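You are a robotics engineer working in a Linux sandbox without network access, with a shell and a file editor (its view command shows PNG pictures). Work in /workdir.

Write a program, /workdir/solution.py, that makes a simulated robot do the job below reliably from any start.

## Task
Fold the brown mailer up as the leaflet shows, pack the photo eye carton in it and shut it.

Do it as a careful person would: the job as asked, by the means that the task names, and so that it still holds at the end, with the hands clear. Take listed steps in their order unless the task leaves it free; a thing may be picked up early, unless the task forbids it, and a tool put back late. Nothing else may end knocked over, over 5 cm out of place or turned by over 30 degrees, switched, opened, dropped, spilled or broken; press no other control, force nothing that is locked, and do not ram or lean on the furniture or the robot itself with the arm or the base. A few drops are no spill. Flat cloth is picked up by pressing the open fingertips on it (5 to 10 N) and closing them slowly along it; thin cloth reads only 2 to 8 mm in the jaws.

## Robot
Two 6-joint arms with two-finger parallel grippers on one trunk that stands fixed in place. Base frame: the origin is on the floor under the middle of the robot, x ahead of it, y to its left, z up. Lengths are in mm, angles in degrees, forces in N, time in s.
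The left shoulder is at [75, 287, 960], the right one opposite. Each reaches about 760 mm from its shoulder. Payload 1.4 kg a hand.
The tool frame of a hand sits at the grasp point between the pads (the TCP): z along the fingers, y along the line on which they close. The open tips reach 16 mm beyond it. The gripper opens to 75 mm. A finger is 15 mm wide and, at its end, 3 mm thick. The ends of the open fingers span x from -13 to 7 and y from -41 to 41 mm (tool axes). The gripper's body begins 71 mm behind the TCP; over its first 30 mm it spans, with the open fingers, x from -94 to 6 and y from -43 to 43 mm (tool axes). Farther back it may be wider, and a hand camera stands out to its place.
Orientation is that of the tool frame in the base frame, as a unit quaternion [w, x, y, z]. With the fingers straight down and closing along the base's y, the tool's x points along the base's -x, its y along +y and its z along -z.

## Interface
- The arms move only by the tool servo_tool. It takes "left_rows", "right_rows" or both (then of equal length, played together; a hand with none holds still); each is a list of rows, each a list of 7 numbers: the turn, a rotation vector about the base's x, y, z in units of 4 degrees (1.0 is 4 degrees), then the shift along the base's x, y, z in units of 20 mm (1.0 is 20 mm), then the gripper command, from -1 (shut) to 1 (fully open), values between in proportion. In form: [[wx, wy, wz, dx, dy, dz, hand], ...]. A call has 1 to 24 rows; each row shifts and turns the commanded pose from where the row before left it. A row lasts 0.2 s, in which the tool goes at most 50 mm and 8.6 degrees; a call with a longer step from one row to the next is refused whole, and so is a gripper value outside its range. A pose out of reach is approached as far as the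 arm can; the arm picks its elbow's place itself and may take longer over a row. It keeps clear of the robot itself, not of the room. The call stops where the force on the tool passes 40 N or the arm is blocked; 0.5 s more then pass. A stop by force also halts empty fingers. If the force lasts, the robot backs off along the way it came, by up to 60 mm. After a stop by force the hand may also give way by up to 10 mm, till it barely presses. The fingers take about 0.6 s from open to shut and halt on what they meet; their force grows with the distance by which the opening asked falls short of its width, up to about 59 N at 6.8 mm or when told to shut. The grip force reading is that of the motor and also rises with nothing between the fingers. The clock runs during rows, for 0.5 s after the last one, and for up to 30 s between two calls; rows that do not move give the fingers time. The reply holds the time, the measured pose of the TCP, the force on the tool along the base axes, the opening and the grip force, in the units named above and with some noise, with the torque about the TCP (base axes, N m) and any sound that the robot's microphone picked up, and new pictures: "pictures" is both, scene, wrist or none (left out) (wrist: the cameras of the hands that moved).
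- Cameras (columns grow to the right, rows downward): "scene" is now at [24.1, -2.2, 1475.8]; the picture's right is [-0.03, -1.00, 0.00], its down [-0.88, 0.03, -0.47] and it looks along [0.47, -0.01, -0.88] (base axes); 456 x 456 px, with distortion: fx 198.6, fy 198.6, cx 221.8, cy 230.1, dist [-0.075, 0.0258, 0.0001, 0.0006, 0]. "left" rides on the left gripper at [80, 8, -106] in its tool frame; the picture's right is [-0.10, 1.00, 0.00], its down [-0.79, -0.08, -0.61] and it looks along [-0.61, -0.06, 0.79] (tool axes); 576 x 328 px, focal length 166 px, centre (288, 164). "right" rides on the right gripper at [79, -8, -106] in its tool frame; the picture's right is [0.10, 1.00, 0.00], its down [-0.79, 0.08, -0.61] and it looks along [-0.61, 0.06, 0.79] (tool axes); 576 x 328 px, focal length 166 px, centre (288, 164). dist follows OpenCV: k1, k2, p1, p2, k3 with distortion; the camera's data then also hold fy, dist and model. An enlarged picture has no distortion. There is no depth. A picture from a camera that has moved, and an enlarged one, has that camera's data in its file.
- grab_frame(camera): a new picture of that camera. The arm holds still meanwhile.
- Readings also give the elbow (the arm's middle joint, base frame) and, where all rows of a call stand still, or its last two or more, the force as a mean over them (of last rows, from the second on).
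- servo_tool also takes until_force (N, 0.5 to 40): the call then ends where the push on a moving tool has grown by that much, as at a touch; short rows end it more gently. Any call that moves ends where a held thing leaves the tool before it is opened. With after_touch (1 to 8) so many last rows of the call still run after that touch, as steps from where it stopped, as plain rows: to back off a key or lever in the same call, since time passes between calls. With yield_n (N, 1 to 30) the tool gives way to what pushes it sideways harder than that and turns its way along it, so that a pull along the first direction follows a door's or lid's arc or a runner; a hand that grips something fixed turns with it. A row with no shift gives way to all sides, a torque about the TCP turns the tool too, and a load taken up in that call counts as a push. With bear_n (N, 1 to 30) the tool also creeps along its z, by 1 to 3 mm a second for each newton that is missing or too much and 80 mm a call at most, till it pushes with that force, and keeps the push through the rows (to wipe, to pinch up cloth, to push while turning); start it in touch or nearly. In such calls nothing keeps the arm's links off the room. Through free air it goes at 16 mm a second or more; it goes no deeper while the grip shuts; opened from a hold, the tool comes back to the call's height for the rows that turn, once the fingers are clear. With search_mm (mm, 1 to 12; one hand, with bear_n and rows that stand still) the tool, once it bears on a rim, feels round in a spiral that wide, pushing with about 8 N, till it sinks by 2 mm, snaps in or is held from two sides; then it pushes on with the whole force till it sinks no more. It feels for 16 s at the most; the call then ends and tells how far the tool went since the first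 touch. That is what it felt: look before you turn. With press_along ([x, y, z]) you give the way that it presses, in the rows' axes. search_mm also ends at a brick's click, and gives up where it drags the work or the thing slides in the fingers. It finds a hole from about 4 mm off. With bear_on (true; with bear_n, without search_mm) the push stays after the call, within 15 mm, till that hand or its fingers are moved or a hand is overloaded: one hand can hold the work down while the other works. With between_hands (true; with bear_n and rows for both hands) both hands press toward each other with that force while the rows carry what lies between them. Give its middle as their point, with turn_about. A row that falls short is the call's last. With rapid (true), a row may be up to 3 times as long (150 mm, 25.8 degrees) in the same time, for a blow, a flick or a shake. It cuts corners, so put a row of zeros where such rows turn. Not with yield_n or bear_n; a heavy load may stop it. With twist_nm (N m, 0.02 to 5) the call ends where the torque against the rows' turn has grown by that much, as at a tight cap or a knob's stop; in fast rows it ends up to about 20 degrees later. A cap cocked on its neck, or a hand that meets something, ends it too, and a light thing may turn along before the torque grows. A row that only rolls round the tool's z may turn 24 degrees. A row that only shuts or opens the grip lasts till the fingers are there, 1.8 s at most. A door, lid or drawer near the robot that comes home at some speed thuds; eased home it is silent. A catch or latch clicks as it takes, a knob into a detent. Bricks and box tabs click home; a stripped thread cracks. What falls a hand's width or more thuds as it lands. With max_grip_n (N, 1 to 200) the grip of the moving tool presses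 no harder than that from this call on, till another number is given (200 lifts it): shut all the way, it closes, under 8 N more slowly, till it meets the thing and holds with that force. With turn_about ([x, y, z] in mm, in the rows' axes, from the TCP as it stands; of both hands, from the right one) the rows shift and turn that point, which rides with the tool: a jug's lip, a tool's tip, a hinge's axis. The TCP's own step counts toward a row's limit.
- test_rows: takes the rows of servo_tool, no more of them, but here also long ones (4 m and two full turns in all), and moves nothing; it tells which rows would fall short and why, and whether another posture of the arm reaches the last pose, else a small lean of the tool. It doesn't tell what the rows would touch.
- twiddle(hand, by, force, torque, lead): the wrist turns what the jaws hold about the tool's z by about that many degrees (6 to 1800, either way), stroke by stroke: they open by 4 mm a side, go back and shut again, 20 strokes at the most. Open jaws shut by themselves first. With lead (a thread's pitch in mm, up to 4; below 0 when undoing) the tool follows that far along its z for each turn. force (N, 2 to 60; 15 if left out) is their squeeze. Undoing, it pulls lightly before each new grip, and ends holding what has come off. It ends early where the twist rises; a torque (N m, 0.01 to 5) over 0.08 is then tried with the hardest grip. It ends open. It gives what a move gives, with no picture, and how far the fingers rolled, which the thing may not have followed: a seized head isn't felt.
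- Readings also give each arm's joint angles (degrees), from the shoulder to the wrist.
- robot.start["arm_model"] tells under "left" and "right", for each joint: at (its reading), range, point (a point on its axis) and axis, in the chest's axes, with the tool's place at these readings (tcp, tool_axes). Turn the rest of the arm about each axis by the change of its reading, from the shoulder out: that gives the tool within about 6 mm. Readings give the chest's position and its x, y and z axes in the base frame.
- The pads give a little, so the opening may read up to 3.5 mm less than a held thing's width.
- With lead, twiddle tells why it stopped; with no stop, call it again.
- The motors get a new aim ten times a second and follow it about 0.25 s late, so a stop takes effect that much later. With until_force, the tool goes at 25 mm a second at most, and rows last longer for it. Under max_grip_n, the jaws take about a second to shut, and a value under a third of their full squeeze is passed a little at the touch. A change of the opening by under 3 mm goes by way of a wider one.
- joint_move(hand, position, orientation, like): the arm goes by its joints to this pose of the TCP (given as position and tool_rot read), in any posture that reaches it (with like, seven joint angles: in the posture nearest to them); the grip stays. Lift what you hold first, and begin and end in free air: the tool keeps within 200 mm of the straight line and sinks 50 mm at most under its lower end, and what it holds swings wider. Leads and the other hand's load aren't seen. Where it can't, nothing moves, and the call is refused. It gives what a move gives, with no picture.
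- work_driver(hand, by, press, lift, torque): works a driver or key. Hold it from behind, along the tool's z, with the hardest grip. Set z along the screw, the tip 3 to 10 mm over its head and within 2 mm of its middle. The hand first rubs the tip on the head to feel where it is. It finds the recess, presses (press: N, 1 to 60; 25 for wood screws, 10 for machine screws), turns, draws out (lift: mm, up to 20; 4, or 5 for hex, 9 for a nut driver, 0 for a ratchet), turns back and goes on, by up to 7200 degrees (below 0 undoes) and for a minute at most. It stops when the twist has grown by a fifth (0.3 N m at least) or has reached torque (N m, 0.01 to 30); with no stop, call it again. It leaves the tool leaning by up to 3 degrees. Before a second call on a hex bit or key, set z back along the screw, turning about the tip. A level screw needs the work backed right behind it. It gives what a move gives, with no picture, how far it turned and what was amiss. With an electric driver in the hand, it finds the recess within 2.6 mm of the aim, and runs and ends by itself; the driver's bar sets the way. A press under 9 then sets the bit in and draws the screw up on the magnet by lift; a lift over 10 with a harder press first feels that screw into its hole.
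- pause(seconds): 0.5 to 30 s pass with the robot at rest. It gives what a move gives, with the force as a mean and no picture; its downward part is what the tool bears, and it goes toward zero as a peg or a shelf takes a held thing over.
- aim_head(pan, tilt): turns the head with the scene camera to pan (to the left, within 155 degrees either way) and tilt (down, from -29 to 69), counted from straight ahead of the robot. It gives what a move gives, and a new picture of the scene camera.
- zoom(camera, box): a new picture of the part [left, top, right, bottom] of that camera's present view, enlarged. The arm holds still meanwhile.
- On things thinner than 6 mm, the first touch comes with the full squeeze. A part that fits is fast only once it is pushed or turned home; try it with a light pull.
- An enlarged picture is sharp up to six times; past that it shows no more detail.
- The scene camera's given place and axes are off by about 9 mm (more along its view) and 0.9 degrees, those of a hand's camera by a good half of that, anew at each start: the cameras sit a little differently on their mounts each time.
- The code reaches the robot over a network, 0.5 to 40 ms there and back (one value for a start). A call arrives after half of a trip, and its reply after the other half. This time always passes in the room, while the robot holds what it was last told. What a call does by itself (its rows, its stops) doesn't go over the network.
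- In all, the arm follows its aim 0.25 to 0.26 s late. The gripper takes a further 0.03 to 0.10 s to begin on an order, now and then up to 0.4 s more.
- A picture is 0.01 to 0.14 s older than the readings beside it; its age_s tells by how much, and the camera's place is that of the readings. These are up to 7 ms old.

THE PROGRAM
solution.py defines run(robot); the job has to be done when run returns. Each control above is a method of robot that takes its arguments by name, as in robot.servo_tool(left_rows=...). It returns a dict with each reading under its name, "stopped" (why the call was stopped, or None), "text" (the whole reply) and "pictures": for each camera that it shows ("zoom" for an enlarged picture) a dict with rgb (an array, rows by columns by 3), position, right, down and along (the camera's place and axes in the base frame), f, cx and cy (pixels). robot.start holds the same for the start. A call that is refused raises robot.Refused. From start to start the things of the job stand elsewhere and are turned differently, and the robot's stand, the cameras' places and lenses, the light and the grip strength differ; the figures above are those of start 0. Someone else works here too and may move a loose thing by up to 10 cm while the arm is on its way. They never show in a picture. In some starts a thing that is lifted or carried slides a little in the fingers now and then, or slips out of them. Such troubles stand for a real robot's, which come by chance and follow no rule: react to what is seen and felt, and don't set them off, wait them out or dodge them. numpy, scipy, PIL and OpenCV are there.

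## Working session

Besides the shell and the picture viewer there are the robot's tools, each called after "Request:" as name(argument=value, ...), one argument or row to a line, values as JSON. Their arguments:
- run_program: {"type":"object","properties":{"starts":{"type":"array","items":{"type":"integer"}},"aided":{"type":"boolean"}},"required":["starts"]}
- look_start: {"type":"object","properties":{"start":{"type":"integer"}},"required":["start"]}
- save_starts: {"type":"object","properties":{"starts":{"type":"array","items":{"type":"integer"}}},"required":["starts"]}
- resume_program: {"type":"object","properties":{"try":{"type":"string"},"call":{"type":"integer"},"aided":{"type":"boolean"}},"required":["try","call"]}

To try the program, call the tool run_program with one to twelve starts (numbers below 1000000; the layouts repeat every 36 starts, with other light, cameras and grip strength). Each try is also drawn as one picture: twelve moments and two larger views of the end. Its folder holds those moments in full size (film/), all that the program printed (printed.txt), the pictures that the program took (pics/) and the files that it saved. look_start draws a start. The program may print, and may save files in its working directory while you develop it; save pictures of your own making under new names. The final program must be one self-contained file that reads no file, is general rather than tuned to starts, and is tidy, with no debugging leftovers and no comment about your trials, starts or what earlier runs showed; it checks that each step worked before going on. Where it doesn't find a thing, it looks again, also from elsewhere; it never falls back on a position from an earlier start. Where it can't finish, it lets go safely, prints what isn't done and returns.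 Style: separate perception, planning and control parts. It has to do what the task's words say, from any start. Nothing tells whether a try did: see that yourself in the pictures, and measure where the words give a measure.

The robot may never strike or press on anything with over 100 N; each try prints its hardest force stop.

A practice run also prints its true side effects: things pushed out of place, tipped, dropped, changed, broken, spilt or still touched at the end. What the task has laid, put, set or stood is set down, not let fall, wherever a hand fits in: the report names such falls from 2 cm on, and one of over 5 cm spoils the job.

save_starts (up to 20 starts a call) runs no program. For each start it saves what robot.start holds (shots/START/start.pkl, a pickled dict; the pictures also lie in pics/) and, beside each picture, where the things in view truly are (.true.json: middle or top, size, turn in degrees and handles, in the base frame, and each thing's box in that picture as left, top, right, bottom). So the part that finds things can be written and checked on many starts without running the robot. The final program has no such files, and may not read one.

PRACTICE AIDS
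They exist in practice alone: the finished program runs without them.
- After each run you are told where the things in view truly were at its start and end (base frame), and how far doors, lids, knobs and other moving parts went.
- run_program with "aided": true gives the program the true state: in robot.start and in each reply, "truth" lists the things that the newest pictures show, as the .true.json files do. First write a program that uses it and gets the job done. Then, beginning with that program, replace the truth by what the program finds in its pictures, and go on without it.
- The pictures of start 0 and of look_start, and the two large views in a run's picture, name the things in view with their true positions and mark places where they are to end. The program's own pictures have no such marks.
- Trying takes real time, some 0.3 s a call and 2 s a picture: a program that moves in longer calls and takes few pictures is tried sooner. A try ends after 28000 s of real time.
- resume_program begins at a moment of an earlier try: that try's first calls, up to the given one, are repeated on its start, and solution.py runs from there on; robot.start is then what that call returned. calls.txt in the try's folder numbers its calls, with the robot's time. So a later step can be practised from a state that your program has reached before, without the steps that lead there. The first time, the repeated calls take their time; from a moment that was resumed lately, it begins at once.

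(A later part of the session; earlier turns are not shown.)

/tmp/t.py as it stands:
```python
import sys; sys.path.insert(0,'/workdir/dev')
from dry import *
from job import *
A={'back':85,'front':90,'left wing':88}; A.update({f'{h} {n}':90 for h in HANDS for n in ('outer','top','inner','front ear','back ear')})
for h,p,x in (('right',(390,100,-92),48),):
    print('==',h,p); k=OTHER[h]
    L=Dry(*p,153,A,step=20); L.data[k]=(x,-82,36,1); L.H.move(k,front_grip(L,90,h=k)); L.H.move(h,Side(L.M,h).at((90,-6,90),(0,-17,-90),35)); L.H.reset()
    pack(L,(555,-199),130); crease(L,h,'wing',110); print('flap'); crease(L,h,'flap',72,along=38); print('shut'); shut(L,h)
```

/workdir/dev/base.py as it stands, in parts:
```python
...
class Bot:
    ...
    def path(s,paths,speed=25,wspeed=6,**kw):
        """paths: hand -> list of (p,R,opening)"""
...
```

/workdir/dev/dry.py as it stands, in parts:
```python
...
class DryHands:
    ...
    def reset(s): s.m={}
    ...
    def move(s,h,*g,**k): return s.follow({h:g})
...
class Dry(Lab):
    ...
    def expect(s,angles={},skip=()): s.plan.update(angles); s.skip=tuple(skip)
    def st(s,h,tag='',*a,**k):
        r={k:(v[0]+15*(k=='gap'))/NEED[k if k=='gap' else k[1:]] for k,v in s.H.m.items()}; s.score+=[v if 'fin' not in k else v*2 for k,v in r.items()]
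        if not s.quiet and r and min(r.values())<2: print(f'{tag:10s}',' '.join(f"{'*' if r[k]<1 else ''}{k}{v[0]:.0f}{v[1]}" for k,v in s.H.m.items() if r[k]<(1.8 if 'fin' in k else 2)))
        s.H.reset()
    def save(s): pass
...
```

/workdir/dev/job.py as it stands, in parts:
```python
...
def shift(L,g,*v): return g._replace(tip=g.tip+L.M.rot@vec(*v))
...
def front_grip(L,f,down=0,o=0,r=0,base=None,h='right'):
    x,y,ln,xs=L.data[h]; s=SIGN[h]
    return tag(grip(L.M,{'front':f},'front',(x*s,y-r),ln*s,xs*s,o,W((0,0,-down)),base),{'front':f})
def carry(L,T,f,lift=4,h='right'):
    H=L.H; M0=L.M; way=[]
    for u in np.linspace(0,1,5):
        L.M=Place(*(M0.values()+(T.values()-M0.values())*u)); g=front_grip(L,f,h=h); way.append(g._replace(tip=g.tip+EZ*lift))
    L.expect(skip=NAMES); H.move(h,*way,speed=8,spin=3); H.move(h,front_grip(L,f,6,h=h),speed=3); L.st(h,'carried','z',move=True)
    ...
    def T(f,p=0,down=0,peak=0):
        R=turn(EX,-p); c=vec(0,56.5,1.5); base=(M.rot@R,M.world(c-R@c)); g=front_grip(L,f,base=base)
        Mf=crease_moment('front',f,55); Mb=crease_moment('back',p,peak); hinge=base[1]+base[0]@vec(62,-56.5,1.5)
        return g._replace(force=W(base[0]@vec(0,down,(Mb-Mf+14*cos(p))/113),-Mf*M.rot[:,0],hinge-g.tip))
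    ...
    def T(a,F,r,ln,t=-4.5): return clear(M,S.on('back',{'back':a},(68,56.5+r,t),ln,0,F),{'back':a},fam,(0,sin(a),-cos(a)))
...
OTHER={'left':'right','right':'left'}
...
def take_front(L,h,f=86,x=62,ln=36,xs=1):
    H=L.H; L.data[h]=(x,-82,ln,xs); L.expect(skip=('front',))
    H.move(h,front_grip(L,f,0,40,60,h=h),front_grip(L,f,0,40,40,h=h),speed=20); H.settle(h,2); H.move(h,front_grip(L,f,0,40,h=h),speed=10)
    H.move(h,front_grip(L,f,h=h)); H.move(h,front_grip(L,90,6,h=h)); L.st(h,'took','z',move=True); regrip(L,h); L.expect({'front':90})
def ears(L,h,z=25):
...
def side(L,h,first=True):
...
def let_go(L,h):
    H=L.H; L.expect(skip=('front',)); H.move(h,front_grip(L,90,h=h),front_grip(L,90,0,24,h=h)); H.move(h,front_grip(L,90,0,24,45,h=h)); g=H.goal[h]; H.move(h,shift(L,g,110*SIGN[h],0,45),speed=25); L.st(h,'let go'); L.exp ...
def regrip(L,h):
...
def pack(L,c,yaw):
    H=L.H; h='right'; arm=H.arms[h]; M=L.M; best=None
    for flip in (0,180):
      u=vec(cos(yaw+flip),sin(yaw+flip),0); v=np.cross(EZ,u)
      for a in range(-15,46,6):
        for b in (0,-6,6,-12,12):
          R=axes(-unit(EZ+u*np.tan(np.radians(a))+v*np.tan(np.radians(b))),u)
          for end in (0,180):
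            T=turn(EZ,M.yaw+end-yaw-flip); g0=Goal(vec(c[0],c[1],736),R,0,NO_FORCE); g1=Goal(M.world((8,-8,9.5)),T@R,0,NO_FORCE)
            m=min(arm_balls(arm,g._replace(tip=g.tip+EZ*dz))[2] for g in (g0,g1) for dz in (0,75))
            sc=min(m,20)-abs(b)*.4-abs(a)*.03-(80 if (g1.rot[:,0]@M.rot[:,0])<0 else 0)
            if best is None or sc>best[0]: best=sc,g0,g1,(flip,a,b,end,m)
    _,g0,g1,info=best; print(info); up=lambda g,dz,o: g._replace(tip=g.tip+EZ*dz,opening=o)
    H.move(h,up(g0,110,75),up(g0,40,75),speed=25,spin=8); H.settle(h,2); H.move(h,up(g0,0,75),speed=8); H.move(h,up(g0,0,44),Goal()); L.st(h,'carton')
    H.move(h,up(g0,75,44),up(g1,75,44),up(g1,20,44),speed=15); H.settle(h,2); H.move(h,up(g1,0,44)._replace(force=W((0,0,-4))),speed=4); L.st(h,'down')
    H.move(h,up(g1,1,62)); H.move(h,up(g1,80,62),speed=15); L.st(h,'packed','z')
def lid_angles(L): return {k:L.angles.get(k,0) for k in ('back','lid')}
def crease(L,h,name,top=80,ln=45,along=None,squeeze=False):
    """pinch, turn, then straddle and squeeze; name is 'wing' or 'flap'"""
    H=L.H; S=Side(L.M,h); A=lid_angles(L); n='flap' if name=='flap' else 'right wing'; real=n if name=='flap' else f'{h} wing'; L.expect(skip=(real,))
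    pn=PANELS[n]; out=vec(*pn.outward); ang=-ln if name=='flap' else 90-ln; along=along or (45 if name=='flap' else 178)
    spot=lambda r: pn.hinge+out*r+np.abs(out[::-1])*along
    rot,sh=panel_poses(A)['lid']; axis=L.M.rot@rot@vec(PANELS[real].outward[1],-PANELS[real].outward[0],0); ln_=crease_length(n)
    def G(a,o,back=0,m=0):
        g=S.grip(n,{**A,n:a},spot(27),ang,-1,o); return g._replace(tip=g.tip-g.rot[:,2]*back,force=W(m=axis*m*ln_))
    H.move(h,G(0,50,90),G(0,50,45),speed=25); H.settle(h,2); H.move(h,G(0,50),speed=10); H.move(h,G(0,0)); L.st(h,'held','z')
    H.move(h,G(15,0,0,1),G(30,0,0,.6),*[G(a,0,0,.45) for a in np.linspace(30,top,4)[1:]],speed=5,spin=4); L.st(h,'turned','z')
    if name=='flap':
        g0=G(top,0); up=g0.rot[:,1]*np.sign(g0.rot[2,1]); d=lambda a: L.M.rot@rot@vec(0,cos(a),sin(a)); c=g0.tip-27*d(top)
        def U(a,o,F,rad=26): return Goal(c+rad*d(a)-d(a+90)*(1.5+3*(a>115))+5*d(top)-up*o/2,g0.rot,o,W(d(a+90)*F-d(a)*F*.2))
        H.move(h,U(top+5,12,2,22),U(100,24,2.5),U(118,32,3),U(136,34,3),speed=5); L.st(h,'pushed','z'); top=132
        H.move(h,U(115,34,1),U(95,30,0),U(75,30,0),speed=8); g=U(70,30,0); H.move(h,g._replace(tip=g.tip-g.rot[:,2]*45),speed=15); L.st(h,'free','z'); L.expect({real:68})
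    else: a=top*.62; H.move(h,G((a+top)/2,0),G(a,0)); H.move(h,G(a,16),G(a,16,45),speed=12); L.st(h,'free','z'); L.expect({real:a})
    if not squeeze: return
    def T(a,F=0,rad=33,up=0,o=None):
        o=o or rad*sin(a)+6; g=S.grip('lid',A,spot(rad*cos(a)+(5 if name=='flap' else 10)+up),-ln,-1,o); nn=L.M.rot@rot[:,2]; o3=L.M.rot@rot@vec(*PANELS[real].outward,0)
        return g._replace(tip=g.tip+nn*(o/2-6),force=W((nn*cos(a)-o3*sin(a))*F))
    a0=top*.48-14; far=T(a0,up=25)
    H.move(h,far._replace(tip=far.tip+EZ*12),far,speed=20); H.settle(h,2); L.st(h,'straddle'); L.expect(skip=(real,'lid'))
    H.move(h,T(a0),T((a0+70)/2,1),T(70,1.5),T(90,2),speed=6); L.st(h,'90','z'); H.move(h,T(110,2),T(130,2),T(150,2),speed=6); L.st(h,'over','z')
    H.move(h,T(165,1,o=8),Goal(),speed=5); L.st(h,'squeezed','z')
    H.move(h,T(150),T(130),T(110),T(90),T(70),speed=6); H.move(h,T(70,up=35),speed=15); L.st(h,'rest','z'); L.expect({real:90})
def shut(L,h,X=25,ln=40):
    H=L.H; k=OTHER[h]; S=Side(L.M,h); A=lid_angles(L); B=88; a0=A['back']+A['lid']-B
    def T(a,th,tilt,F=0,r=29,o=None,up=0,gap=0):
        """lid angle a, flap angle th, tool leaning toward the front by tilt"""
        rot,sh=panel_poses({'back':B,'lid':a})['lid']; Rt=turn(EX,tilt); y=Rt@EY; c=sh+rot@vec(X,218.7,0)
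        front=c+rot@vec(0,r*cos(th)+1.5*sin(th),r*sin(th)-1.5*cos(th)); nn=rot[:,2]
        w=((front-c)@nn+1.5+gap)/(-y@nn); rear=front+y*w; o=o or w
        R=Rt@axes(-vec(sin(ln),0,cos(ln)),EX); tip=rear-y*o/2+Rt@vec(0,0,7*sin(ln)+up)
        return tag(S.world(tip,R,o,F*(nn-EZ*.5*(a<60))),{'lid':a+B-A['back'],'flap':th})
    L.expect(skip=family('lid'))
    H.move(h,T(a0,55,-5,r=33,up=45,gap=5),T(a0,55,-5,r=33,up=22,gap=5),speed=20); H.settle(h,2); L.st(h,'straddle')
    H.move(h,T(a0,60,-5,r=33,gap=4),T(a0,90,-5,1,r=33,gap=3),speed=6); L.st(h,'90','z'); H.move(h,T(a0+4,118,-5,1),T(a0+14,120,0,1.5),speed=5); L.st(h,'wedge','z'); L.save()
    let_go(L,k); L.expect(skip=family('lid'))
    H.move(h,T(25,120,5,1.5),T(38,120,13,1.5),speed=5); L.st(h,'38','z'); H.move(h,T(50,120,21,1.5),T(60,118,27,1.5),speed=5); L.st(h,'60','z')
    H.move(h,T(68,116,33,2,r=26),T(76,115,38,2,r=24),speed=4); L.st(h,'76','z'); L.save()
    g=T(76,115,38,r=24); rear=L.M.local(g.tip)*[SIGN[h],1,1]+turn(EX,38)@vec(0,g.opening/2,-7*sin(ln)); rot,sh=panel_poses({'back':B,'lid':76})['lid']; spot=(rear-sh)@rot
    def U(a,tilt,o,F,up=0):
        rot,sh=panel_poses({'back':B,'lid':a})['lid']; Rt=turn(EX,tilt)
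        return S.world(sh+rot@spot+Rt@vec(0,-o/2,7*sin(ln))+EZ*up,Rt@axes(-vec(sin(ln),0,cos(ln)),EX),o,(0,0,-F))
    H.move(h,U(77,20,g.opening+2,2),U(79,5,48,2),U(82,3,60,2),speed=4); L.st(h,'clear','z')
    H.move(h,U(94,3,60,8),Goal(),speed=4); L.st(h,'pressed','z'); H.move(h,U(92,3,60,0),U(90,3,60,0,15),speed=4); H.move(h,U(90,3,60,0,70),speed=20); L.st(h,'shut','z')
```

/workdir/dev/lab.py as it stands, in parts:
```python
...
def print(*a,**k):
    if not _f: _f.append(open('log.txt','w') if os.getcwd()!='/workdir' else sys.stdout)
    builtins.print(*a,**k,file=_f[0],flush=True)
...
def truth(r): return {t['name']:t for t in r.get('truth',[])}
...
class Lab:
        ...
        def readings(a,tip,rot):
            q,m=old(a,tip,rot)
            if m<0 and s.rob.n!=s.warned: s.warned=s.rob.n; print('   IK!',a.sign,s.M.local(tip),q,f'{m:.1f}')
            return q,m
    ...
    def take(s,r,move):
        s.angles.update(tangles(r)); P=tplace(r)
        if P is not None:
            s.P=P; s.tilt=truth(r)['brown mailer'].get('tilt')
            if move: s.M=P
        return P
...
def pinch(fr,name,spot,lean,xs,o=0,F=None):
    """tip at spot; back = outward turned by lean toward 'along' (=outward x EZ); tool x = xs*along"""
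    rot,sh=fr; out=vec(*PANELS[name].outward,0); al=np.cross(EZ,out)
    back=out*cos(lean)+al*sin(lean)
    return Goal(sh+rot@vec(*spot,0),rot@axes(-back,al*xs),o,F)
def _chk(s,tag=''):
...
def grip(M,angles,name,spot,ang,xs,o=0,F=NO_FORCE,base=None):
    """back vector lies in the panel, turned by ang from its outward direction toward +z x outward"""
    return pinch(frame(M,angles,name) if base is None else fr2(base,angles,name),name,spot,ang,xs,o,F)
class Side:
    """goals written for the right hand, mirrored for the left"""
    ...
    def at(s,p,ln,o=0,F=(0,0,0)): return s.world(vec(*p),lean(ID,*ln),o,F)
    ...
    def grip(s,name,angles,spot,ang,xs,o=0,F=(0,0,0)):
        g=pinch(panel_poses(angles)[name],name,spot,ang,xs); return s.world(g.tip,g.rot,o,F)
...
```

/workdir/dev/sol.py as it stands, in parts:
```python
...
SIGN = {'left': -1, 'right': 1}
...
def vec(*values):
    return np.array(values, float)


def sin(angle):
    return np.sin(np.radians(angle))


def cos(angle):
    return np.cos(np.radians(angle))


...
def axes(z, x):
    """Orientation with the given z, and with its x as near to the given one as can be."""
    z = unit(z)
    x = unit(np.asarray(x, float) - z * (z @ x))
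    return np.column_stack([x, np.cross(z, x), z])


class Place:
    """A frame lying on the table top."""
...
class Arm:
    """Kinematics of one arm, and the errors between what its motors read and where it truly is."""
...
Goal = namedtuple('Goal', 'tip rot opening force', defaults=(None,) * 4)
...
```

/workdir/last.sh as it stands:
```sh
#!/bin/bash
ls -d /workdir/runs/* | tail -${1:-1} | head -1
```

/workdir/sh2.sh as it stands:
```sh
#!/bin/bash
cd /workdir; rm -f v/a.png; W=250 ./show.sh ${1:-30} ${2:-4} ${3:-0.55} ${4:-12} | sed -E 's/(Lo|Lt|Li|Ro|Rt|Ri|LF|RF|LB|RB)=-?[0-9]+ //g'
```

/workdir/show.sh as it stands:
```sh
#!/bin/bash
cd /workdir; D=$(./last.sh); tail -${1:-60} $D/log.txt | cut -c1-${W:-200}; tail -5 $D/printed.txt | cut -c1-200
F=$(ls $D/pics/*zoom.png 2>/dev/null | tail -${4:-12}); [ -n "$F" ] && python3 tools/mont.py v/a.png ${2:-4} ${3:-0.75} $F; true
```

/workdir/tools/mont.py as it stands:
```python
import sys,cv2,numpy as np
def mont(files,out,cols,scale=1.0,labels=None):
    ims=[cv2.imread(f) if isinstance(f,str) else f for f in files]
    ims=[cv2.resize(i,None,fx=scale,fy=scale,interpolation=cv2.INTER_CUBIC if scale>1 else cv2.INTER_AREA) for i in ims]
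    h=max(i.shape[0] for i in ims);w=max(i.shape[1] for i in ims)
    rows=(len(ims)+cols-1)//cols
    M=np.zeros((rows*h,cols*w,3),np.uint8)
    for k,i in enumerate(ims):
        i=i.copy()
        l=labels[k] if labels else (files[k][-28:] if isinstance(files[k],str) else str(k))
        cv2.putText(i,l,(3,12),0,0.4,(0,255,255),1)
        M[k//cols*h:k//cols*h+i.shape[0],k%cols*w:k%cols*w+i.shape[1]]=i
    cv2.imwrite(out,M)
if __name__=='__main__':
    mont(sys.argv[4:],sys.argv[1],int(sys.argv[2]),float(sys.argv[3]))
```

```bash
cd /workdir && python3 - <<'E'
s=open('dev/job.py').read()
s=s.replace("H.move(h,up(g0,75,44),up(g1,75,44),up(g1,20,44),speed=15)","H.move(h,up(g0,75,44),shift(L,up(g1,75,44),215,-10,0),up(g1,75,44),up(g1,20,44),speed=15)")
s=s.replace("H.move(h,up(g0,110,75),up(g0,40,75),speed=25,spin=8)","H.move(h,shift(L,up(g1,110,75),215,-10,0),up(g0,110,75),up(g0,40,75),speed=25,spin=8)")
s=s.replace("H.move(h,up(g1,80,62),speed=15); L.st","H.move(h,up(g1,80,62),shift(L,up(g1,110,62),150,-30,0),speed=15); L.st")
s=s.replace("def shut(L,h,X=25,ln=40)","def shut(L,h,X=30,ln=45)").replace("T(a0,55,-5,r=33,up=45,gap=5),T(a0,55,-5,r=33,up=22,gap=5)","T(a0,55,8,r=33,up=40,gap=5),T(a0,55,3,r=33,up=22,gap=5)").replace(",-5,r=33,gap=4",",0,r=33,gap=4").replace("90,-5,1","90,0,1").replace("118,-5,1","118,0,1").replace("120,0,1.5)","120,2,1.5)")
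s=s.replace("H.move(h,shift(L,g,110*SIGN[h],0,45),speed=25)","H.move(h,shift(L,g,110*SIGN[h],15,35),speed=25)")
open('dev/job.py','w').write(s)
E
sed -i "s/pack(L,(555,-199),130);/let_go(L,k); pack(L,(555,-199),130); take_front(L,k,90,48);/" /tmp/t.py; python3 /tmp/t.py
cat > solution.py <<'E'
import sys; sys.path.insert(0,'/workdir/dev')
from job import *
def run(robot):
    L=Lab(robot,'081',254); H=L.H
    H.move('left',Side(L.M,'left').at((160,-20,130),(36,0,0)))
    let_go(L,'right'); take_front(L,'left',90,48); carry(L,Place(390,100,-92),90,h='left'); L.save(); ears(L,'right'); L.save()
    if not side(L,'right',False): return
    L.save(); let_go(L,'left'); r=robot.grab_frame(camera='scene'); L.rob.n+=1; c=truth(r)['photo eye carton']; L.take(r,True); pack(L,c['centre'],c['yaw']); L.save()
    take_front(L,'left',90,48); L.save(); crease(L,'right','wing',110); L.save(); crease(L,'right','flap',72,along=38); L.save()
E
```

```text
== right (390, 100, -92)
let go     llim18j6
(0, 15, 0, 0, np.float64(23.619158050431853))
carton     rlim17j4
down       rlim24j4 *rcard5flap
packed     *rcard5flap
took       llim22j6
flap
held       rlim22j4
free       rst33
shut
let go     llim18j6
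76         rst27
```

Request:
resume_program(
  try="runs/081_start14",
  call=254,
  aided=true,
)

```text
start 14: the program ran to its end; ended at 522 s after 136 calls; force stops 0; side effects: mailer front is still touched; picture: runs/083_start14/film.png
truly, at the start (base frame, mm): brown mailer middle [382.0, 86.0, 731.0], turned -81.0 degrees; photo eye carton middle [549.0, -175.0, 743.0], turned 117.0 degrees; brown mailer inside top [386.0, 86.0, 733.0], turned -81.0 degrees; brown mailer left front ear middle [283.0, 185.0, 731.0], turned to -0.0 degrees (shut 90.0, open 0.0); brown mailer front wall middle [301.0, 72.0, 731.0], turned to 0.0 degrees (shut 90.0, open 0.0); brown mailer left outer wall middle [363.0, 204.0, 731.0], turned to -0.0 degrees (shut 90.0, open 0.0); brown mailer left wall top middle [358.0, 233.0, 731.0], turned to 0.0 degrees (shut 90.0, open 0.0); brown mailer left inner wall middle [353.0, 262.0, 731.0], turned to 0.0 degrees (shut 90.0, open 0.0); brown mailer left back ear middle [444.0, 212.0, 731.0], turned to 0.0 degrees (shut 90.0, open 0.0); brown mailer back wall middle [465.0, 99.0, 731.0], turned to -0.0 degrees (shut 90.0, open 0.0); brown mailer right front ear middle [321.0, -41.0, 731.0], turned to -0.0 degrees (shut 90.0, open 0.0); brown mailer right outer wall middle [402.0, -33.0, 731.0], turned to -0.0 degrees (shut 90.0, open 0.0); brown mailer left lid wing middle [529.0, 212.0, 731.0], turned to 0.0 degrees (shut 90.0, open 0.0); brown mailer right wall top middle [407.0, -62.0, 731.0], turned to 0.0 degrees (shut 90.0, open 0.0); brown mailer right back ear middle [482.0, -14.0, 731.0], turned to 0.0 degrees (shut 90.0, open 0.0); brown mailer lid middle [545.0, 112.0, 731.0], turned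 to -0.0 degrees (shut 90.0, open 0.0)
truly, at the end (base frame, mm): brown mailer middle [384.0, 111.0, 732.0], turned -92.0 degrees; photo eye carton middle [376.0, 97.0, 746.0], turned -92.0 degrees; brown mailer inside top [388.0, 111.0, 733.0], turned -92.0 degrees; brown mailer front wall middle [327.0, 113.0, 758.0], turned to 90.1 degrees (shut 90.0, open 0.0); brown mailer left inner wall middle [386.0, 198.0, 760.0], turned to 94.9 degrees (shut 90.0, open 0.0); brown mailer left wall top middle [386.0, 201.0, 786.0], turned to 84.3 degrees (shut 90.0, open 0.0); brown mailer left outer wall middle [386.0, 205.0, 759.0], turned to 89.5 degrees (shut 90.0, open 0.0); brown mailer right lid wing middle [427.0, 16.0, 841.0], turned to 53.7 degrees (shut 90.0, open 0.0); brown mailer left back ear middle [419.0, 200.0, 758.0], turned to 89.5 degrees (shut 90.0, open 0.0); brown mailer tuck flap middle [436.0, 109.0, 914.0], turned to 33.4 degrees (shut 90.0, open 0.0); brown mailer lid middle [445.0, 109.0, 840.0], turned to -0.2 degrees (shut 90.0, open 0.0); brown mailer left lid wing middle [428.0, 193.0, 842.0], turned to 87.8 degrees (shut 90.0, open 0.0); brown mailer right wall top middle [381.0, 21.0, 785.0], turned to 80.0 degrees (shut 90.0, open 0.0); brown mailer back wall middle [441.0, 110.0, 758.0], turned to 87.5 degrees (shut 90.0, open 0.0); brown mailer right front ear middle [349.0, 22.0, 757.0], turned to 89.5 degrees (shut 90.0, open 0.0); brown mailer right inner wall middle [381.0, 25.0, 760.0], turned to 99.1 degrees (shut 90.0, open 0.0)
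truly, parts that move: brown mailer left front ear turns from 90 (shut) to 0 (open) degrees: -0 at the start, -0 to 89.5 on the way, 89.5 at the end; brown mailer front wall turns from 90 (shut) to 0 (open) degrees: 0 at the start, 0 to 90.8 on the way, 90.1 at the end; brown mailer left outer wall turns from 90 (shut) to 0 (open) degrees: -0 at the start, -0 to 89.5 on the way, 89.5 at the end; brown mailer left wall top turns from 90 (shut) to 0 (open) degrees: 0 at the start, 0 to 84.5 on the way, 84.3 at the end; brown mailer left inner wall turns from 90 (shut) to 0 (open) degrees: 0 at the start, 0 to 94.9 on the way, 94.9 at the end; brown mailer left back ear turns from 90 (shut) to 0 (open) degrees: 0 at the start, 0 to 89.5 on the way, 89.5 at the end; brown mailer back wall turns from 90 (shut) to 0 (open) degrees: -0 at the start, -0 to 87.5 on the way, 87.5 at the end; brown mailer right front ear turns from 90 (shut) to 0 (open) degrees: -0 at the start, -14.6 to 158.2 on the way, 89.5 at the end
```

```bash
cd /workdir && rm -f v/a.png; W=250 ./show.sh 70 4 0.55 12 | sed -E 's/(Lo|Lt|Li|LF|LB)=-?[0-9]+ //g; s/ gap[0-9]+ F \[[^]]*\]//'
```

```text
#258 let go r [175.6 -42.3 103.3] e [ 2.9 -0.8 -1. ] 1d o24 
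#265 took l [-52.  -57.3  24. ] e [-3.3 -0.7 -3. ] 1d o2 B=84 Lw=88 RF=-15 RB=-12 F=90 | dM [0. 0.] 0.0 t0
#268 carried l [-51.9 -57.   22.6] e [-4.9 -3.2 -1.4] 1d o2 B=84 Lw=88 RF=-15 RB=-12 F=91 | dM [0. 0.] 0.0 t0
== saved 268
#272 behind ear r [134.7 104.8  25.2] e [ 1.7 -0.2  0.2] 0d o0 
#274 back ear r [107.2  20.2  19.9] e [ 4.9  0.8 -5.1] 1d o0 B=84 Lw=88 RF=-15 RB=70 F=91 | dM [0.2 0. ] 0.0 t0
#276 before ear r [135.5 -86.2  21.5] e [ 5.5 -2.2 -3.5] 1d o0 B=84 Lw=88 RF=-15 RB=33 F=91 | dM [0.2 0. ] 0.0 t0
#278 front ear r [110.4 -26.5  21.6] e [ 6.1 -6.9 -3.4] 2d o0 B=84 Lw=88 RF=76 RB=33 F=91 | dM [-0.   0.2] 0.0 t0
#282 between r [154.7   0.2  25.8] e [-0.3  0.2  0.8] 0d o75 B=84 Lw=88 RF=36 RB=33 F=91 | dM [-0.   0.4] 0.2 t0
#284 ears 90 r [92.6  1.8 29.7] e [-10.4   1.8   4.7] 2d o62 B=84 Lw=88 RF=96 RB=98 F=91 | dM [-0.   0.4] 0.2 t0
#286 ears in r [62.5 -0.1 27.7] e [-3.5 -0.1  2.7] 1d o73 B=84 Lw=88 RF=158 RB=149 F=91 | dM [-0.4  1. ] 0.5 t0
#288 ears rest r [136.7  -1.2  23.2] e [ 1.7 -1.2 -1.8] 0d o66 B=84 Lw=88 RF=80 RB=76 F=91 | dM [-0.   0.8] 0.2 t0
== saved 288
#291 rolled l [ 26.5 -56.4 126.2] e [ 5.   0.1 -3.4] 2d o2 B=84 Lw=88 RF=86 RB=76 F=89 | dM [51.2  2.5] 0.2 t50
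#293 down l [-51.1 -57.   23.5] e [-3.7 -2.5 -0.5] 2d o2 B=84 Lw=88 RF=83 RB=75 F=91 | dM [0. 0.] 0.0 t0
#298 under r [181.5   6.2  36.2] e [ 1.5 -1.8 -3.8] 0d o0 Ro=26 Rt=3 Ri=2 B=84 Lw=88 RF=84 RB=75 F=90 | dM [ 0.3 -0.1] 0.1 t0
#300 up r [100.3  -1.8  91.8] e [ 2.3 -1.8 -3.7] 1d o0 Ro=83 Rt=5 Ri=4 B=84 Lw=88 RF=89 RB=88 F=90 | dM [ 0.5 -0.1] 0.1 t0
#302 70 r [72.3 -6.6 73.1] e [11.4 -2.6  1.6] 2d o0 Ro=90 Rt=44 Ri=12 B=84 Lw=88 RF=90 RB=90 F=90 | dM [ 0.5 -0.1] 0.1 t0
== saved 302
#304 flat r [75.3 -7.1 56.3] e [-0.7 -1.1 -3.7] 0d o44 Ro=90 Rt=84 Ri=10 B=84 Lw=88 RF=90 RB=90 F=90 | dM [ 0.5 -0.1] 0.1 t0
#306 45 r [77.2 -6.4 41.8] e [-1.8 -0.4  4.8] 0d o34 Ro=90 Rt=92 Ri=29 B=84 Lw=88 RF=90 RB=92 F=90 | dM [ 0.5 -0.1] 0.1 t0
== saved 306
#309 deep r [84.3 -4.7 26.6] e [-0.7  1.3  7.6] 1d o20 Ro=90 Rt=98 Ri=60 B=86 Lw=88 RF=90 RB=90 F=90 | dM [ 0.5 -0.1] 0.1 t0
#311 light 16.7 r [88.1 -4.3 28.9] e [-1.4  1.7  2.9] 1d o11 Ro=90 Rt=69 Ri=107 B=86 Lw=88 RF=90 RB=90 F=90 | dM [0.3 0.3] 0.3 t0
#313 slid r [89.  -5.3 25.9] e [-0.5  0.7 13.9] 0d o10 Ro=90 Rt=69 Ri=109 B=86 Lw=88 RF=90 RB=90 F=90 | dM [0.3 0.3] 0.3 t0
#317 deep r [85.6 -5.2 13.6] e [ 0.6  0.8 -5.4] 0d o20 Ro=89 Rt=79 Ri=89 B=86 Lw=88 RF=89 RB=89 F=90 | dM [0.3 0.3] 0.3 t0
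#319 light 18.3 r [92.1 -7.8 13.9] e [  2.6  -1.8 -12.1] 1d o9 Ro=90 Rt=70 Ri=110 B=86 Lw=88 RF=90 RB=90 F=90 | dM [ 2.1 -0.6] -0.4 t0
#321 slid r [92.9 -8.8 10.4] e [ 3.4 -2.8 -1.6] 1d o9 Ro=90 Rt=71 Ri=109 B=86 Lw=88 RF=90 RB=90 F=90 | dM [ 2.1 -0.8] -0.4 t0
#325 deep r [ 90.4 -11.   11.7] e [ 5.4 -5.  -7.3] 2d o20 Ro=90 Rt=70 Ri=109 B=86 Lw=88 RF=90 RB=90 F=90 | dM [ 2.5 -1. ] -0.7 t0
#327 light 12.4 r [ 91.9 -10.5  15.9] e [  2.4  -4.5 -10.1] 1d o9 Ro=90 Rt=68 Ri=112 B=86 Lw=88 RF=90 RB=90 F=91 | dM [ 2.5 -0.8] -0.5 t0
   #328 ! None heard: click, click
#329 slid r [ 91.2 -12.4   8.9] e [ 1.7 -6.4 -3.1] 1d o10 Ro=90 Rt=80 Ri=100 B=86 Lw=88 RF=90 RB=90 F=90 | dM [ 2.3 -0.8] -0.4 t0
#333 away r [84.6 -4.3 87.5] e [-1.7 -0.4 -2.5] 0d o35 Ro=90 Rt=80 Ri=99 B=86 Lw=88 RF=90 RB=90 F=90 | dM [0. 0.] 0.0 t0
== saved 333
#336 let go l [-162.7  -36.   100.5] e [-1.6  5.5 -3. ] 1d o24 
   IK! 1 [300.9 179.7   6. ] [ 3.4 88.7 13.6 88.1 78.6 54.8] -21.0
(0, 15, 0, 0, np.float64(20.841423938707052))
#344 carton r [301.2 179.3   3.9] e [ 0.2 -0.4 -2.1] 0d o47 
#351 down r [ 14.4 -11.8   6.4] e [ 6.4 -3.8 -3.1] 2d o47 
#354 packed r [159.1 -40.3 117.3] e [ 1.1 -2.3 -2.2] 0d o62 Ro=90 Rt=80 Ri=99 B=86 Lw=88 RF=90 RB=90 F=89 | dM [ 0.5 -2.7] -1.3 t0
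== saved 354
#361 took l [-47.4 -57.5  23.9] e [-3.1 -0.  -3.1] 1d o2 Ro=90 Rt=80 Ri=99 B=86 Lw=88 RF=90 RB=90 F=90 | dM [0. 0.] 0.0 t0
== saved 361
#369 held r [113.4  65.9 120.9] e [ 4.  -0.5 -1.7] 1d o2 Ro=90 Rt=80 Ri=99 B=86 Lw=88 RF=90 RB=90 F=90 | dM [-0.4 -1.2] 0.3 t0
#372 turned r [ 69.2  36.9 123.6] e [-3.9 -4.2 -1.2] 2d o2 Ro=90 Rt=80 Ri=99 B=86 Lw=88 Rw=108 RF=90 RB=90 F=90 | dM [-0.9 -0.7] 0.7 t0
#375 free r [105.7  15.9 158.8] e [ 1.4  1.3 -0.2] 0d o16 Ro=90 Rt=80 Ri=99 B=86 Lw=88 Rw=54 RF=90 RB=90 F=90 | dM [ 0.9 -2. ] 0.0 t0
== saved 375
#383 held r [ 40.   73.6 187.9] e [ 2.   0.2 -2.1] 0d o2 Ro=90 Rt=80 Ri=99 B=86 Lw=88 Rw=54 RF=90 RB=90 F=90 lid=-2 | dM [ 0.6 -2.3] -0.0 t0
#385 turned r [ 38.9  46.8 173.1] e [ 0.9  0.7 -0.7] 1d o2 Ro=90 Rt=80 Ri=99 B=86 Lw=88 Rw=54 RF=90 RB=90 F=90 flap=72 | dM [ 0.3 -2.5] 0.2 t0
#387 pushed r [ 38.6  47.3 152.7] e [ 0.6 10.4 16.7] 4d o34 Ro=90 Rt=80 Ri=99 B=86 Lw=88 Rw=54 RF=90 RB=90 F=90 lid=6 flap=63 | dM [-0.5 -1.5] 0.2 t0
#390 free r [ 71.9  11.5 178.6] e [2.1 2.7 7.1] 1d o30 Ro=90 Rt=80 Ri=99 B=88 Lw=88 Rw=54 RF=90 RB=90 F=90 flap=33 | dM [-0.4 -2.2] 0.3 t0
== saved 390
```

```bash
cd /workdir && python3 - <<'E'
s=open('dev/job.py').read()
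i=s.index("    if name=='flap':\n        g0"); j=s.index("    if not squeeze: return")
s=s[:i]+"    a=top*.58; H.move(h,*[G(b,0) for b in np.linspace(top,a,4)[1:]]); H.move(h,G(a,16),G(a,16,45),speed=12); L.st(h,'free','z'); L.expect({real:a})\n"+s[j:]
s=s.replace("along=None,squeeze=False):","along=None,squeeze=False,r=27):").replace("spot(27),ang,-1,o)","spot(r),ang,-1,o)").replace("np.linspace(30,top,4)[1:]","np.linspace(30,top,8)[1:]")
open('dev/job.py','w').write(s)
E
cat > /tmp/t.py <<'E'
import sys; sys.path.insert(0,'/workdir/dev')
from dry import *
from job import *
A={'back':85,'front':90,'left wing':88}; A.update({f'{h} {n}':90 for h in HANDS for n in ('outer','top','inner','front ear','back ear')})
for h,p,x in (('right',(390,100,-92),48),('right',(430,80,-95),48)):
    print('==',h,p); k=OTHER[h]
    L=Dry(*p,153,A,step=20); L.data[k]=(x,-82,36,1); L.H.move(k,front_grip(L,90,h=k)); L.H.move(h,Side(L.M,h).at((160,-40,117),(15,0,0),62)); L.H.reset()
    crease(L,h,'flap',135,90,54,r=30); print('wing'); crease(L,h,'wing',100,65,162); print('shut'); shut(L,h)
E
python3 /tmp/t.py
cat > solution.py <<'E'
import sys; sys.path.insert(0,'/workdir/dev')
from job import *
def run(robot):
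    L=Lab(robot,'083',361); H=L.H; h='right'
    crease(L,h,'flap',135,90,54,r=30); L.save(); crease(L,h,'wing',100,65,162); L.save()
    H.move(h,Side(L.M,h).at((150,20,200),(45,-10,0),30)); shut(L,h)
E
```

```text
== right (390, 100, -92)
held       rlim14j4
turned     *rlim7j4 *rcard2Rw
free       *rlim7j4 *rcard7Rw
wing
held       *rlim-40j4
turned     rfin5flap
shut
let go     llim18j6
76         rst27
== right (430, 80, -95)
held       rlim15j5
turned     *rlim11j4 *rcard2Rw
free       *rlim10j4 *rcard7Rw
wing
held       *rlim-37j4
turned     rfin5flap
shut
let go     llim19j6
```

Request:
resume_program(
  try="runs/083_start14",
  call=361,
  aided=true,
)

```text
start 14: the program ran to its end; ended at 560 s after 55 calls; force stops 0; side effects: none; picture: runs/084_start14/film.png
truly, at the start (base frame, mm): brown mailer middle [382.0, 86.0, 731.0], turned -81.0 degrees; photo eye carton middle [549.0, -175.0, 743.0], turned 117.0 degrees; brown mailer inside top [386.0, 86.0, 733.0], turned -81.0 degrees; brown mailer left front ear middle [283.0, 185.0, 731.0], turned to -0.0 degrees (shut 90.0, open 0.0); brown mailer front wall middle [301.0, 72.0, 731.0], turned to 0.0 degrees (shut 90.0, open 0.0); brown mailer left outer wall middle [363.0, 204.0, 731.0], turned to -0.0 degrees (shut 90.0, open 0.0); brown mailer left wall top middle [358.0, 233.0, 731.0], turned to 0.0 degrees (shut 90.0, open 0.0); brown mailer left inner wall middle [353.0, 262.0, 731.0], turned to 0.0 degrees (shut 90.0, open 0.0); brown mailer left back ear middle [444.0, 212.0, 731.0], turned to 0.0 degrees (shut 90.0, open 0.0); brown mailer back wall middle [465.0, 99.0, 731.0], turned to -0.0 degrees (shut 90.0, open 0.0); brown mailer right front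 ear middle [321.0, -41.0, 731.0], turned to -0.0 degrees (shut 90.0, open 0.0); brown mailer right outer wall middle [402.0, -33.0, 731.0], turned to -0.0 degrees (shut 90.0, open 0.0); brown mailer left lid wing middle [529.0, 212.0, 731.0], turned to 0.0 degrees (shut 90.0, open 0.0); brown mailer right wall top middle [407.0, -62.0, 731.0], turned to 0.0 degrees (shut 90.0, open 0.0); brown mailer right back ear middle [482.0, -14.0, 731.0], turned to 0.0 degrees (shut 90.0, open 0.0); brown mailer lid middle [545.0, 112.0, 731.0], turned to -0.0 degrees (shut 90.0, open 0.0)
truly, at the end (base frame, mm): brown mailer middle [334.0, 137.0, 731.0], turned -106.0 degrees; photo eye carton middle [327.0, 123.0, 746.0], turned -106.0 degrees; brown mailer inside top [338.0, 136.0, 733.0], turned -106.0 degrees; brown mailer right lid wing middle [336.0, 37.0, 836.0], turned to 43.9 degrees (shut 90.0, open 0.0); brown mailer tuck flap middle [358.0, 130.0, 914.0], turned to -0.7 degrees (shut 90.0, open 0.0); brown mailer left lid wing middle [379.0, 210.0, 835.0], turned to 87.6 degrees (shut 90.0, open 0.0); brown mailer lid middle [375.0, 126.0, 838.0], turned to 12.0 degrees (shut 90.0, open 0.0); brown mailer left wall top middle [358.0, 224.0, 785.0], turned to 84.2 degrees (shut 90.0, open 0.0); brown mailer right wall top middle [309.0, 50.0, 784.0], turned to 93.7 degrees (shut 90.0, open 0.0); brown mailer left outer wall middle [359.0, 227.0, 758.0], turned to 89.5 degrees (shut 90.0, open 0.0); brown mailer left inner wall middle [357.0, 220.0, 759.0], turned to 95.0 degrees (shut 90.0, open 0.0); brown mailer left back ear middle [388.0, 215.0, 756.0], turned to 89.5 degrees (shut 90.0, open 0.0); brown mailer right inner wall middle [310.0, 54.0, 758.0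], turned to 85.5 degrees (shut 90.0, open 0.0); brown mailer right outer wall middle [308.0, 47.0, 758.0], turned to 89.5 degrees (shut 90.0, open 0.0); brown mailer right front ear middle [279.0, 59.0, 757.0], turned to 89.5 degrees (shut 90.0, open 0.0); brown mailer back wall middle [388.0, 122.0, 758.0], turned to 91.4 degrees (shut 90.0, open 0.0)
truly, parts that move: brown mailer left front ear turns from 90 (shut) to 0 (open) degrees: -0 at the start, -0 to -0 on the way, -0 at the end; brown mailer front wall turns from 90 (shut) to 0 (open) degrees: 0 at the start, 0 to 90.8 on the way, 90.4 at the end; brown mailer left outer wall turns from 90 (shut) to 0 (open) degrees: -0 at the start, -0 to 89.5 on the way, 89.5 at the end; brown mailer left wall top turns from 90 (shut) to 0 (open) degrees: 0 at the start, 0 to 84.5 on the way, 84.2 at the end; brown mailer left inner wall turns from 90 (shut) to 0 (open) degrees: 0 at the start, 0 to 95 on the way, 95 at the end; brown mailer left back ear turns from 90 (shut) to 0 (open) degrees: 0 at the start, 0 to 89.5 on the way, 89.5 at the end; brown mailer back wall turns from 90 (shut) to 0 (open) degrees: -0 at the start, -0 to 91.5 on the way, 91.4 at the end; brown mailer right front ear turns from 90 (shut) to 0 (open) degrees: -0 at the start, -14.6 to 158.2 on the way, 89.5 at the end
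```

```bash
cd /workdir && ./sh2.sh 40 4 0.55 8
```

```text
#369 held r [ 27.6 117.3 187.9] e [-26.4  44.9  -5.1] 99d o0 gap114 F [ 4. -3.  2.] B=86 Lw=88 F=90 | dM [-2.  -1.5] 0.9 t0
#372 turned r [ 34.6 107.4 194. ] e [-19.4  60.6  50.2] 43d o0 gap109 F [ 6. -3. 11.] B=86 Lw=88 Rw=-8 F=90 lid=2 flap=3 | dM [-2.4 -2.2] 1.2 t0
#375 free r [ 71.7  86.3 169.9] e [-27.3  45.2  -1.8] 37d o16 gap126 F [-2.  2. -4.] B=86 Lw=88 F=90 | dM [-2.9 -2.6] 0.9 t0
== saved 375
   IK! 1 [120.2  46.3 165.5] [ 20.2  53.5 119.7 -88.2  21.7 -87.3] -0.2
#384 held r [111.1  61.4 104.2] e [ 1.7 -0.8 -2.6] 1d o2 gap146 F [-1. -2. -0.] B=86 Lw=88 F=90 | dM [-2.7 -2.7] 0.8 t0
#387 turned r [ 72.7  31.1 105.5] e [-5.  -4.6 -2.4] 2d o2 gap24 F [ 5. -2.  2.] B=86 Lw=88 Rw=99 F=90 | dM [-3.2 -1.3] 1.0 t0
#390 free r [120.1   5.2 126.8] e [ 1.8 -0.3 -1.5] 1d o16 gap120 F [-2.  4. -2.] B=86 Lw=88 Rw=50 F=90 | dM [-1.7 -2.3] 0.5 t0
== saved 390
#396 straddle r [ 31.5  54.7 212.7] e [ 1.5  0.5 -0.1] 0d o32 gap96 F [ 3. -3. -2.] 
#398 90 r [ 35.6  45.2 169.4] e [ 5.6 -4.9 -2.3] 1d o38 gap83 F [-2.  2.  2.] B=86 Lw=88 Rw=50 F=90 lid=2 | dM [-1.9 -2.5] 0.9 t0
#400 wedge r [ 31.8  28.  146.7] e [ 1.8 -0.4 -2.5] 0d o28 gap60 F [-3.  7.  1.] B=89 Lw=88 Rw=49 F=90 lid=8 | dM [-2.2 -3.2] 0.5 t0
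== saved 400
#403 let go l [-159.7  -38.4   99.9] e [-2.3  3.1 -4. ] 1d o25 gap136 F [ 1. -4. -0.] 
#405 38 r [ 33.9  -9.8 124.4] e [ 3.9 -4.1 -0.6] 1d o29 gap139 F [-1.  4.  3.] B=89 Lw=88 Rw=49 F=90 lid=10 | dM [ -5.5 -35.9] -9.2 t0
#407 60 r [ 21.8 -17.8 115.6] e [-8.2  7.9 20.4] 4d o33 gap134 F [ 4. -0.  7.] B=92 Lw=88 Rw=48 F=90 lid=18 flap=6 | dM [-12.8 -36.2] -7.3 t0
#409 76 r [ 14.4 -24.4 108.5] e [-15.6  11.4  35. ] 7d o30 gap131 F [ 3. -1. 10.] B=91 Lw=88 Rw=45 F=90 lid=29 flap=9 | dM [-17.  -34.3] -6.7 t0
== saved 409
#411 clear r [ 27.3 -34.2  84.2] e [-2.7 19.3 10.6] 5d o60 gap136 F [2. 0. 5.] B=92 Lw=88 Rw=44 F=90 lid=18 | dM [-26.1 -39.3] -8.9 t0
#413 pressed r [ 22.8 -33.7  82.5] e [-7.2 21.4 26.1] 6d o61 gap135 F [ 4. -1. 13.] B=92 Lw=88 Rw=44 F=90 lid=18 | dM [-27.1 -39.1] -8.9 t0
#416 shut r [ 30.7 -48.7 132.8] e [0.7 6.2 0.6] 2d o60 gap137 F [ 1. -0. -3.] B=92 Lw=88 Rw=44 F=90 lid=12 | dM [-24.2 -53. ] -13.9 t0
```

```bash
cd /workdir; D=$(./last.sh); awk '$1==1{print $2,$3,$5,$6,$7,$8}' $D/kin.txt | head -12; sed -n 1,75p src/c_arm.py
```

```text
21.9 48.7 114.1 -70.4 23.8 -86.5
21.9 48.3 113.9 -71.5 24.4 -87.6
21.8 48.3 113.9 -72.5 23.8 -87.4
21.8 48.5 113.7 -72.3 23.7 -87.1
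21.8 48.5 113.5 -70.7 23.8 -87.2
26.4 50.0 108.2 -69.1 29.1 -87.2
27.0 51.1 108.1 -68.1 29.6 -87.2
28.1 51.9 114.4 -80.8 32.2 -87.5
27.4 55.5 110.7 -85.5 32.2 -87.5
28.1 51.1 114.2 -78.0 32.6 -87.4
23.2 50.2 120.8 -81.0 26.1 -87.2
12.9 30.7 110.7 6.5 28.2 -59.6


# ---------------------------------------------------------------------------- model: the arms
# An arm's pose is that of its tip: the point midway between the ends of its fingers.

TIP = vec(0, 0, 16)
NO_FORCE = np.zeros(6)
Sighting = namedtuple('Sighting', 'joints lead mount position rot weight')


class Arm:
    """Kinematics of one arm, and the errors between what its motors read and where it truly is."""
    LOW = vec(-148, -88, 2, -88, 2, -118)
    HIGH = vec(173, 118, 175, 88, 178, 118)
    LINKS = np.array([[20, 0, 0], [0, 0, 264], [-60, 0, 245], [0, 0, 74], [0, 0, 0], [44, 0, 182.3]])
    CENTRES = np.array([[0, 0, 0], [0, 0, 132], [-54, 0, 122], [0, 0, 55], [0, 0, 35], [0, 0, 90]])
    MASSES = vec(0.15, 1.47, 0.98, 0.47, 0.4, 0.8)
    STIFFNESS = vec(80, 80, 80, 10, 10, 10)            # N m per radian
    FRICTION = vec(0.37, 0.47, 0.4, 0.62, 0.65, 0.62)  # lead of the command that starts an unloaded joint
    BINDING = vec(0.086, 0.086, 0.086, 0.38, 0.38, 0.38)  # and its growth for each N m of load
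    SAG = vec(0, 0.039, 0.084, 0.254, 0.579, 0)        # degrees per N m of weight
    PLAY = vec(0.175, 0.071, 0.031, 0.05, 0.104, 0.062)
    # Balls that cover the arm: link, middle in the link's frame, radius.
    BALLS = np.array([
        (1, 0, 0, 130, 45), (1, 0, 0, 200, 45), (2, 0, 0, 0, 60), (2, -55, 0, 40, 52), (2, -60, 0, 100, 42),
        (2, -60, 0, 150, 40), (2, -60, 0, 200, 38), (2, -60, 0, 245, 38), (3, -42, 0, 28, 34), (3, -45, 0, 74, 33),
        (3, -72, 0, 74, 37), (4, 0, 0, -12, 35), (4, 0, 0, 25, 32), (4, 0, 0, 55, 33),
        *[(5, x, y, 95, 26) for x in (-30, 0, 30) for y in (-27, 27)], (5, 12, 0, 130, 32), (5, 36, 0, 160, 16),
        (5, 55, 0, 45, 12), (5, 90, 0, 50, 12), (5, 126, 0, 55, 24)])
    # Unknown at the start: joint offsets, camera shift and turn, shoulder shift and turn.
    USUAL = vec(*[0] * 16, -0.75, 0)
    SPREAD = vec(0.5, 0.5, 0.5, 2.5, 2, 1.5, 4, 4, 4, 0.5, 0.5, 0.5, 16, 14, 8, 0.3, 0.4, 1)

    def __init__(self, hand, shoulder):
        self.sign, self.shoulder = SIGN[hand], np.asarray(shoulder, float)
        self.errors, self.sightings = self.USUAL.copy(), []

    def links(self, q):
        """Each joint's point and axis and each link's orientation, then the tip."""
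        s, point, rot = self.sign, self.shoulder, np.eye(3)
        points, spins, rots = [], [], []
        for axis, angle, link in zip((s * EZ, EY, EY, EY, s * EX, s * EZ), q - vec(0, 0, 0, 0, 90, 0),
                                     self.LINKS):
            points.append(point)
            spins.append(rot @ axis)
            rot = rot @ turn(axis, angle)
            rots.append(rot)
            point = point + rot @ link
        return np.array(points), np.array(spins), np.array(rots), point

    def forward(self, q):
        _, _, rots, tip = self.links(q)
        return tip, rots[-1]

    def spheres(self, q):
        points, _, rots, _ = self.links(q)
        link = self.BALLS[:, 0]
        return points[link] + np.einsum('kij,kj->ki', rots[link], self.BALLS[:, 1:4]), self.BALLS[:, 4]

    def inverse(self, tip, rot):
        """Joint angles for a pose, and how far they are from the nearest limit."""
        wrist = tip - rot @ self.LINKS[5] - self.shoulder
        heading = bearing(wrist)
        r = turn(EZ, -heading) @ rot
        pitch = (bearing((r[2, 2], r[0, 2])) + 60) % 360 - 60
        out, up = np.hypot(*wrist[:2]) - 20 - 74 * sin(pitch), wrist[2] - 74 * cos(pitch)
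        upper, lower, span = 264, np.hypot(60, 245), np.hypot(out, up)
        bend = np.degrees(np.arccos(np.clip((span**2 - upper**2 - lower**2) / (2 * upper * lower), -1, 1)))
        shoulder = bearing((up, out)) - bearing((upper + lower * cos(bend), lower * sin(bend)))
        elbow = bend + bearing((245, 60))
        q = vec(self.sign * heading, shoulder, elbow, pitch - shoulder - elbow,
                90 - self.sign * np.degrees(np.arcsin(np.clip(r[1, 2], -1, 1))),
                self.sign * bearing((r[1, 1], r[1, 0])))
        return q, min((q - self.LOW).min(), (self.HIGH - q).min(), 0.7 * (upper + lower - span))
```

```bash
cd /workdir && python3 - <<'E'
s=open('dev/lab.py').read()
s=s.replace("return Goal(sh+rot@vec(*spot,0),rot@axes(-back,al*xs),o,F)","return Goal(sh+rot@vec(*spot,0),rot@axes(-back,(al*cos(lean)-out*sin(lean))*xs),o,F)")
open('dev/lab.py','w').write(s)
E
cat > /tmp/t2.py <<'E'
import sys; sys.path.insert(0,'/workdir/dev')
from dry import *
from job import *
A={'back':85}
for h,p in (('right',(390,100,-92)),('right',(440,70,-92)),('right',(440,70,-75)),('right',(440,70,-110)),('right',(440,70,-130))):
    arm=Arm(h,(60,-300*SIGN[h],960)); arm.errors=arm.errors*0; S=Side(Place(*p),h); print(h,p)
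    for ln in (60,80,90,100):
        t=''
        for a in (0,40,80,100,120,135):
            g=S.grip('flap',{**A,'flap':a},(50,218.7+27),-ln,-1); q,m=arm.readings(g.tip,g.rot); t+='|%3.0f %3.0f %3.0f %4.0f '%(m,*q[3:])
        print('  ln',ln,t)
E
python3 /tmp/t2.py
```

```text
right (390, 100, -92)
  ln 60 | 37  22  39  -39 | 54 -23  59  -55 | 12 -76  73  -79 |-13 -101  74  -94 |-30 -118  71 -108 |-36 -124  66 -117 
  ln 80 | 24 -29  26  -16 | 34 -51  36  -47 |  7 -81  43  -78 | -7 -95  44  -94 |-16 -104  42 -110 |-20 -108  40 -122 
  ln 90 | 23 -64  25    5 | 15 -73  27  -35 |  4 -84  29  -75 | -1 -89  30  -95 | -3 -91  29 -115 |-12 -91  28 -130 
  ln 100 | -8 -96  27   25 |-14 -102  22  -14 | -4 -92  17  -67 |  8 -80  17  -98 |-10 -68  18 -128 |-30 -61  19 -148 
right (440, 70, -92)
  ln 60 | 33  36  35  -47 | 50 -17  52  -59 | 16 -72  64  -81 | -9 -97  65  -93 |-26 -114  62 -105 |-32 -120  58 -114 
  ln 80 | 19 -17  21  -22 | 28 -44  30  -50 | 13 -75  35  -79 | -1 -89  36  -94 |-11 -99  34 -108 |-15 -103  33 -119 
  ln 90 | 17 -58  19    5 | 19 -67  21  -35 | 10 -78  22  -75 |  6 -82  22  -95 |  3 -84  22 -115 |-12 -84  21 -130 
  ln 100 | -7 -95  22   32 |-16 -104  16   -5 | -3 -91  11  -61 |  8 -71  10 -100 |-18 -52  11 -136 |-39 -43  13 -157 
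right (440, 70, -75)
  ln 60 |-18  85  30  -75 | 34   5  36  -77 | 26 -62  40  -86 | -2 -90  41  -91 |-22 -110  40  -97 |-30 -118  38 -100 
  ln 80 |  5  65  10  -68 | 11  -6  13  -74 | 13 -58  15  -85 |  8 -80  15  -92 | -8 -96  15  -98 |-17 -105  14 -103 
  ln 90 |  1 -45   3    5 |  1 -56   3  -35 |  1 -66   3  -75 |  1 -70   3  -95 |  1 -71   3 -115 |-12 -70   3 -130 
  ln 100 |-22 -110  11   77 |-49 -137   9   77 |-90 178   8   85 |-65 153   7   92 |-41 129   8   98 |-24 112   8  101 
right (440, 70, -110)
  ln 60 | 46   5  48  -25 | 50 -28  74  -46 | 12 -76  92  -77 |-12 -100  93  -94 |-29 -117  89 -112 |-36 -124  82 -123 
  ln 80 | 38 -43  40   -7 | 29 -59  53  -42 |  2 -86  61  -77 |-10 -98  62  -94 |-19 -107  60 -112 |-23 -111  57 -125 
  ln 90 | 18 -70  39    5 | 10 -78  43  -35 | -1 -89  47  -75 | -6 -94  47  -95 | -9 -97  46 -115 |-12 -98  45 -130 
  ln 100 | -7 -95  40   17 |-10 -98  36  -24 | -5 -93  33  -71 |  0 -88  33  -96 | -3 -82  33 -121 |-21 -78  34 -139 
right (440, 70, -130)
  ln 60 | 56 -12  69   -7 | 45 -30 102  -34 | 16 -72 123  -72 |-10 -98 125  -96 |-29 -117 120 -119 |-38 -126 112 -134 
  ln 80 | 32 -56  66    1 | 22 -66  84  -36 | -2 -90  95  -75 |-14 -102  96  -95 |-23 -111  93 -115 |-28 -116  89 -129 
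  ln 90 |  8 -80  66    5 |  3 -85  74  -35 | -8 -96  79  -75 |-14 -102  80  -95 |-18 -106  79 -115 |-20 -108  77 -130 
  ln 100 |-14 -102  68    9 |-15 -103  65  -32 |-13 -101  64  -74 |-11 -99  64  -95 | -9 -97  64 -117 |-15 -95  64 -133 
```

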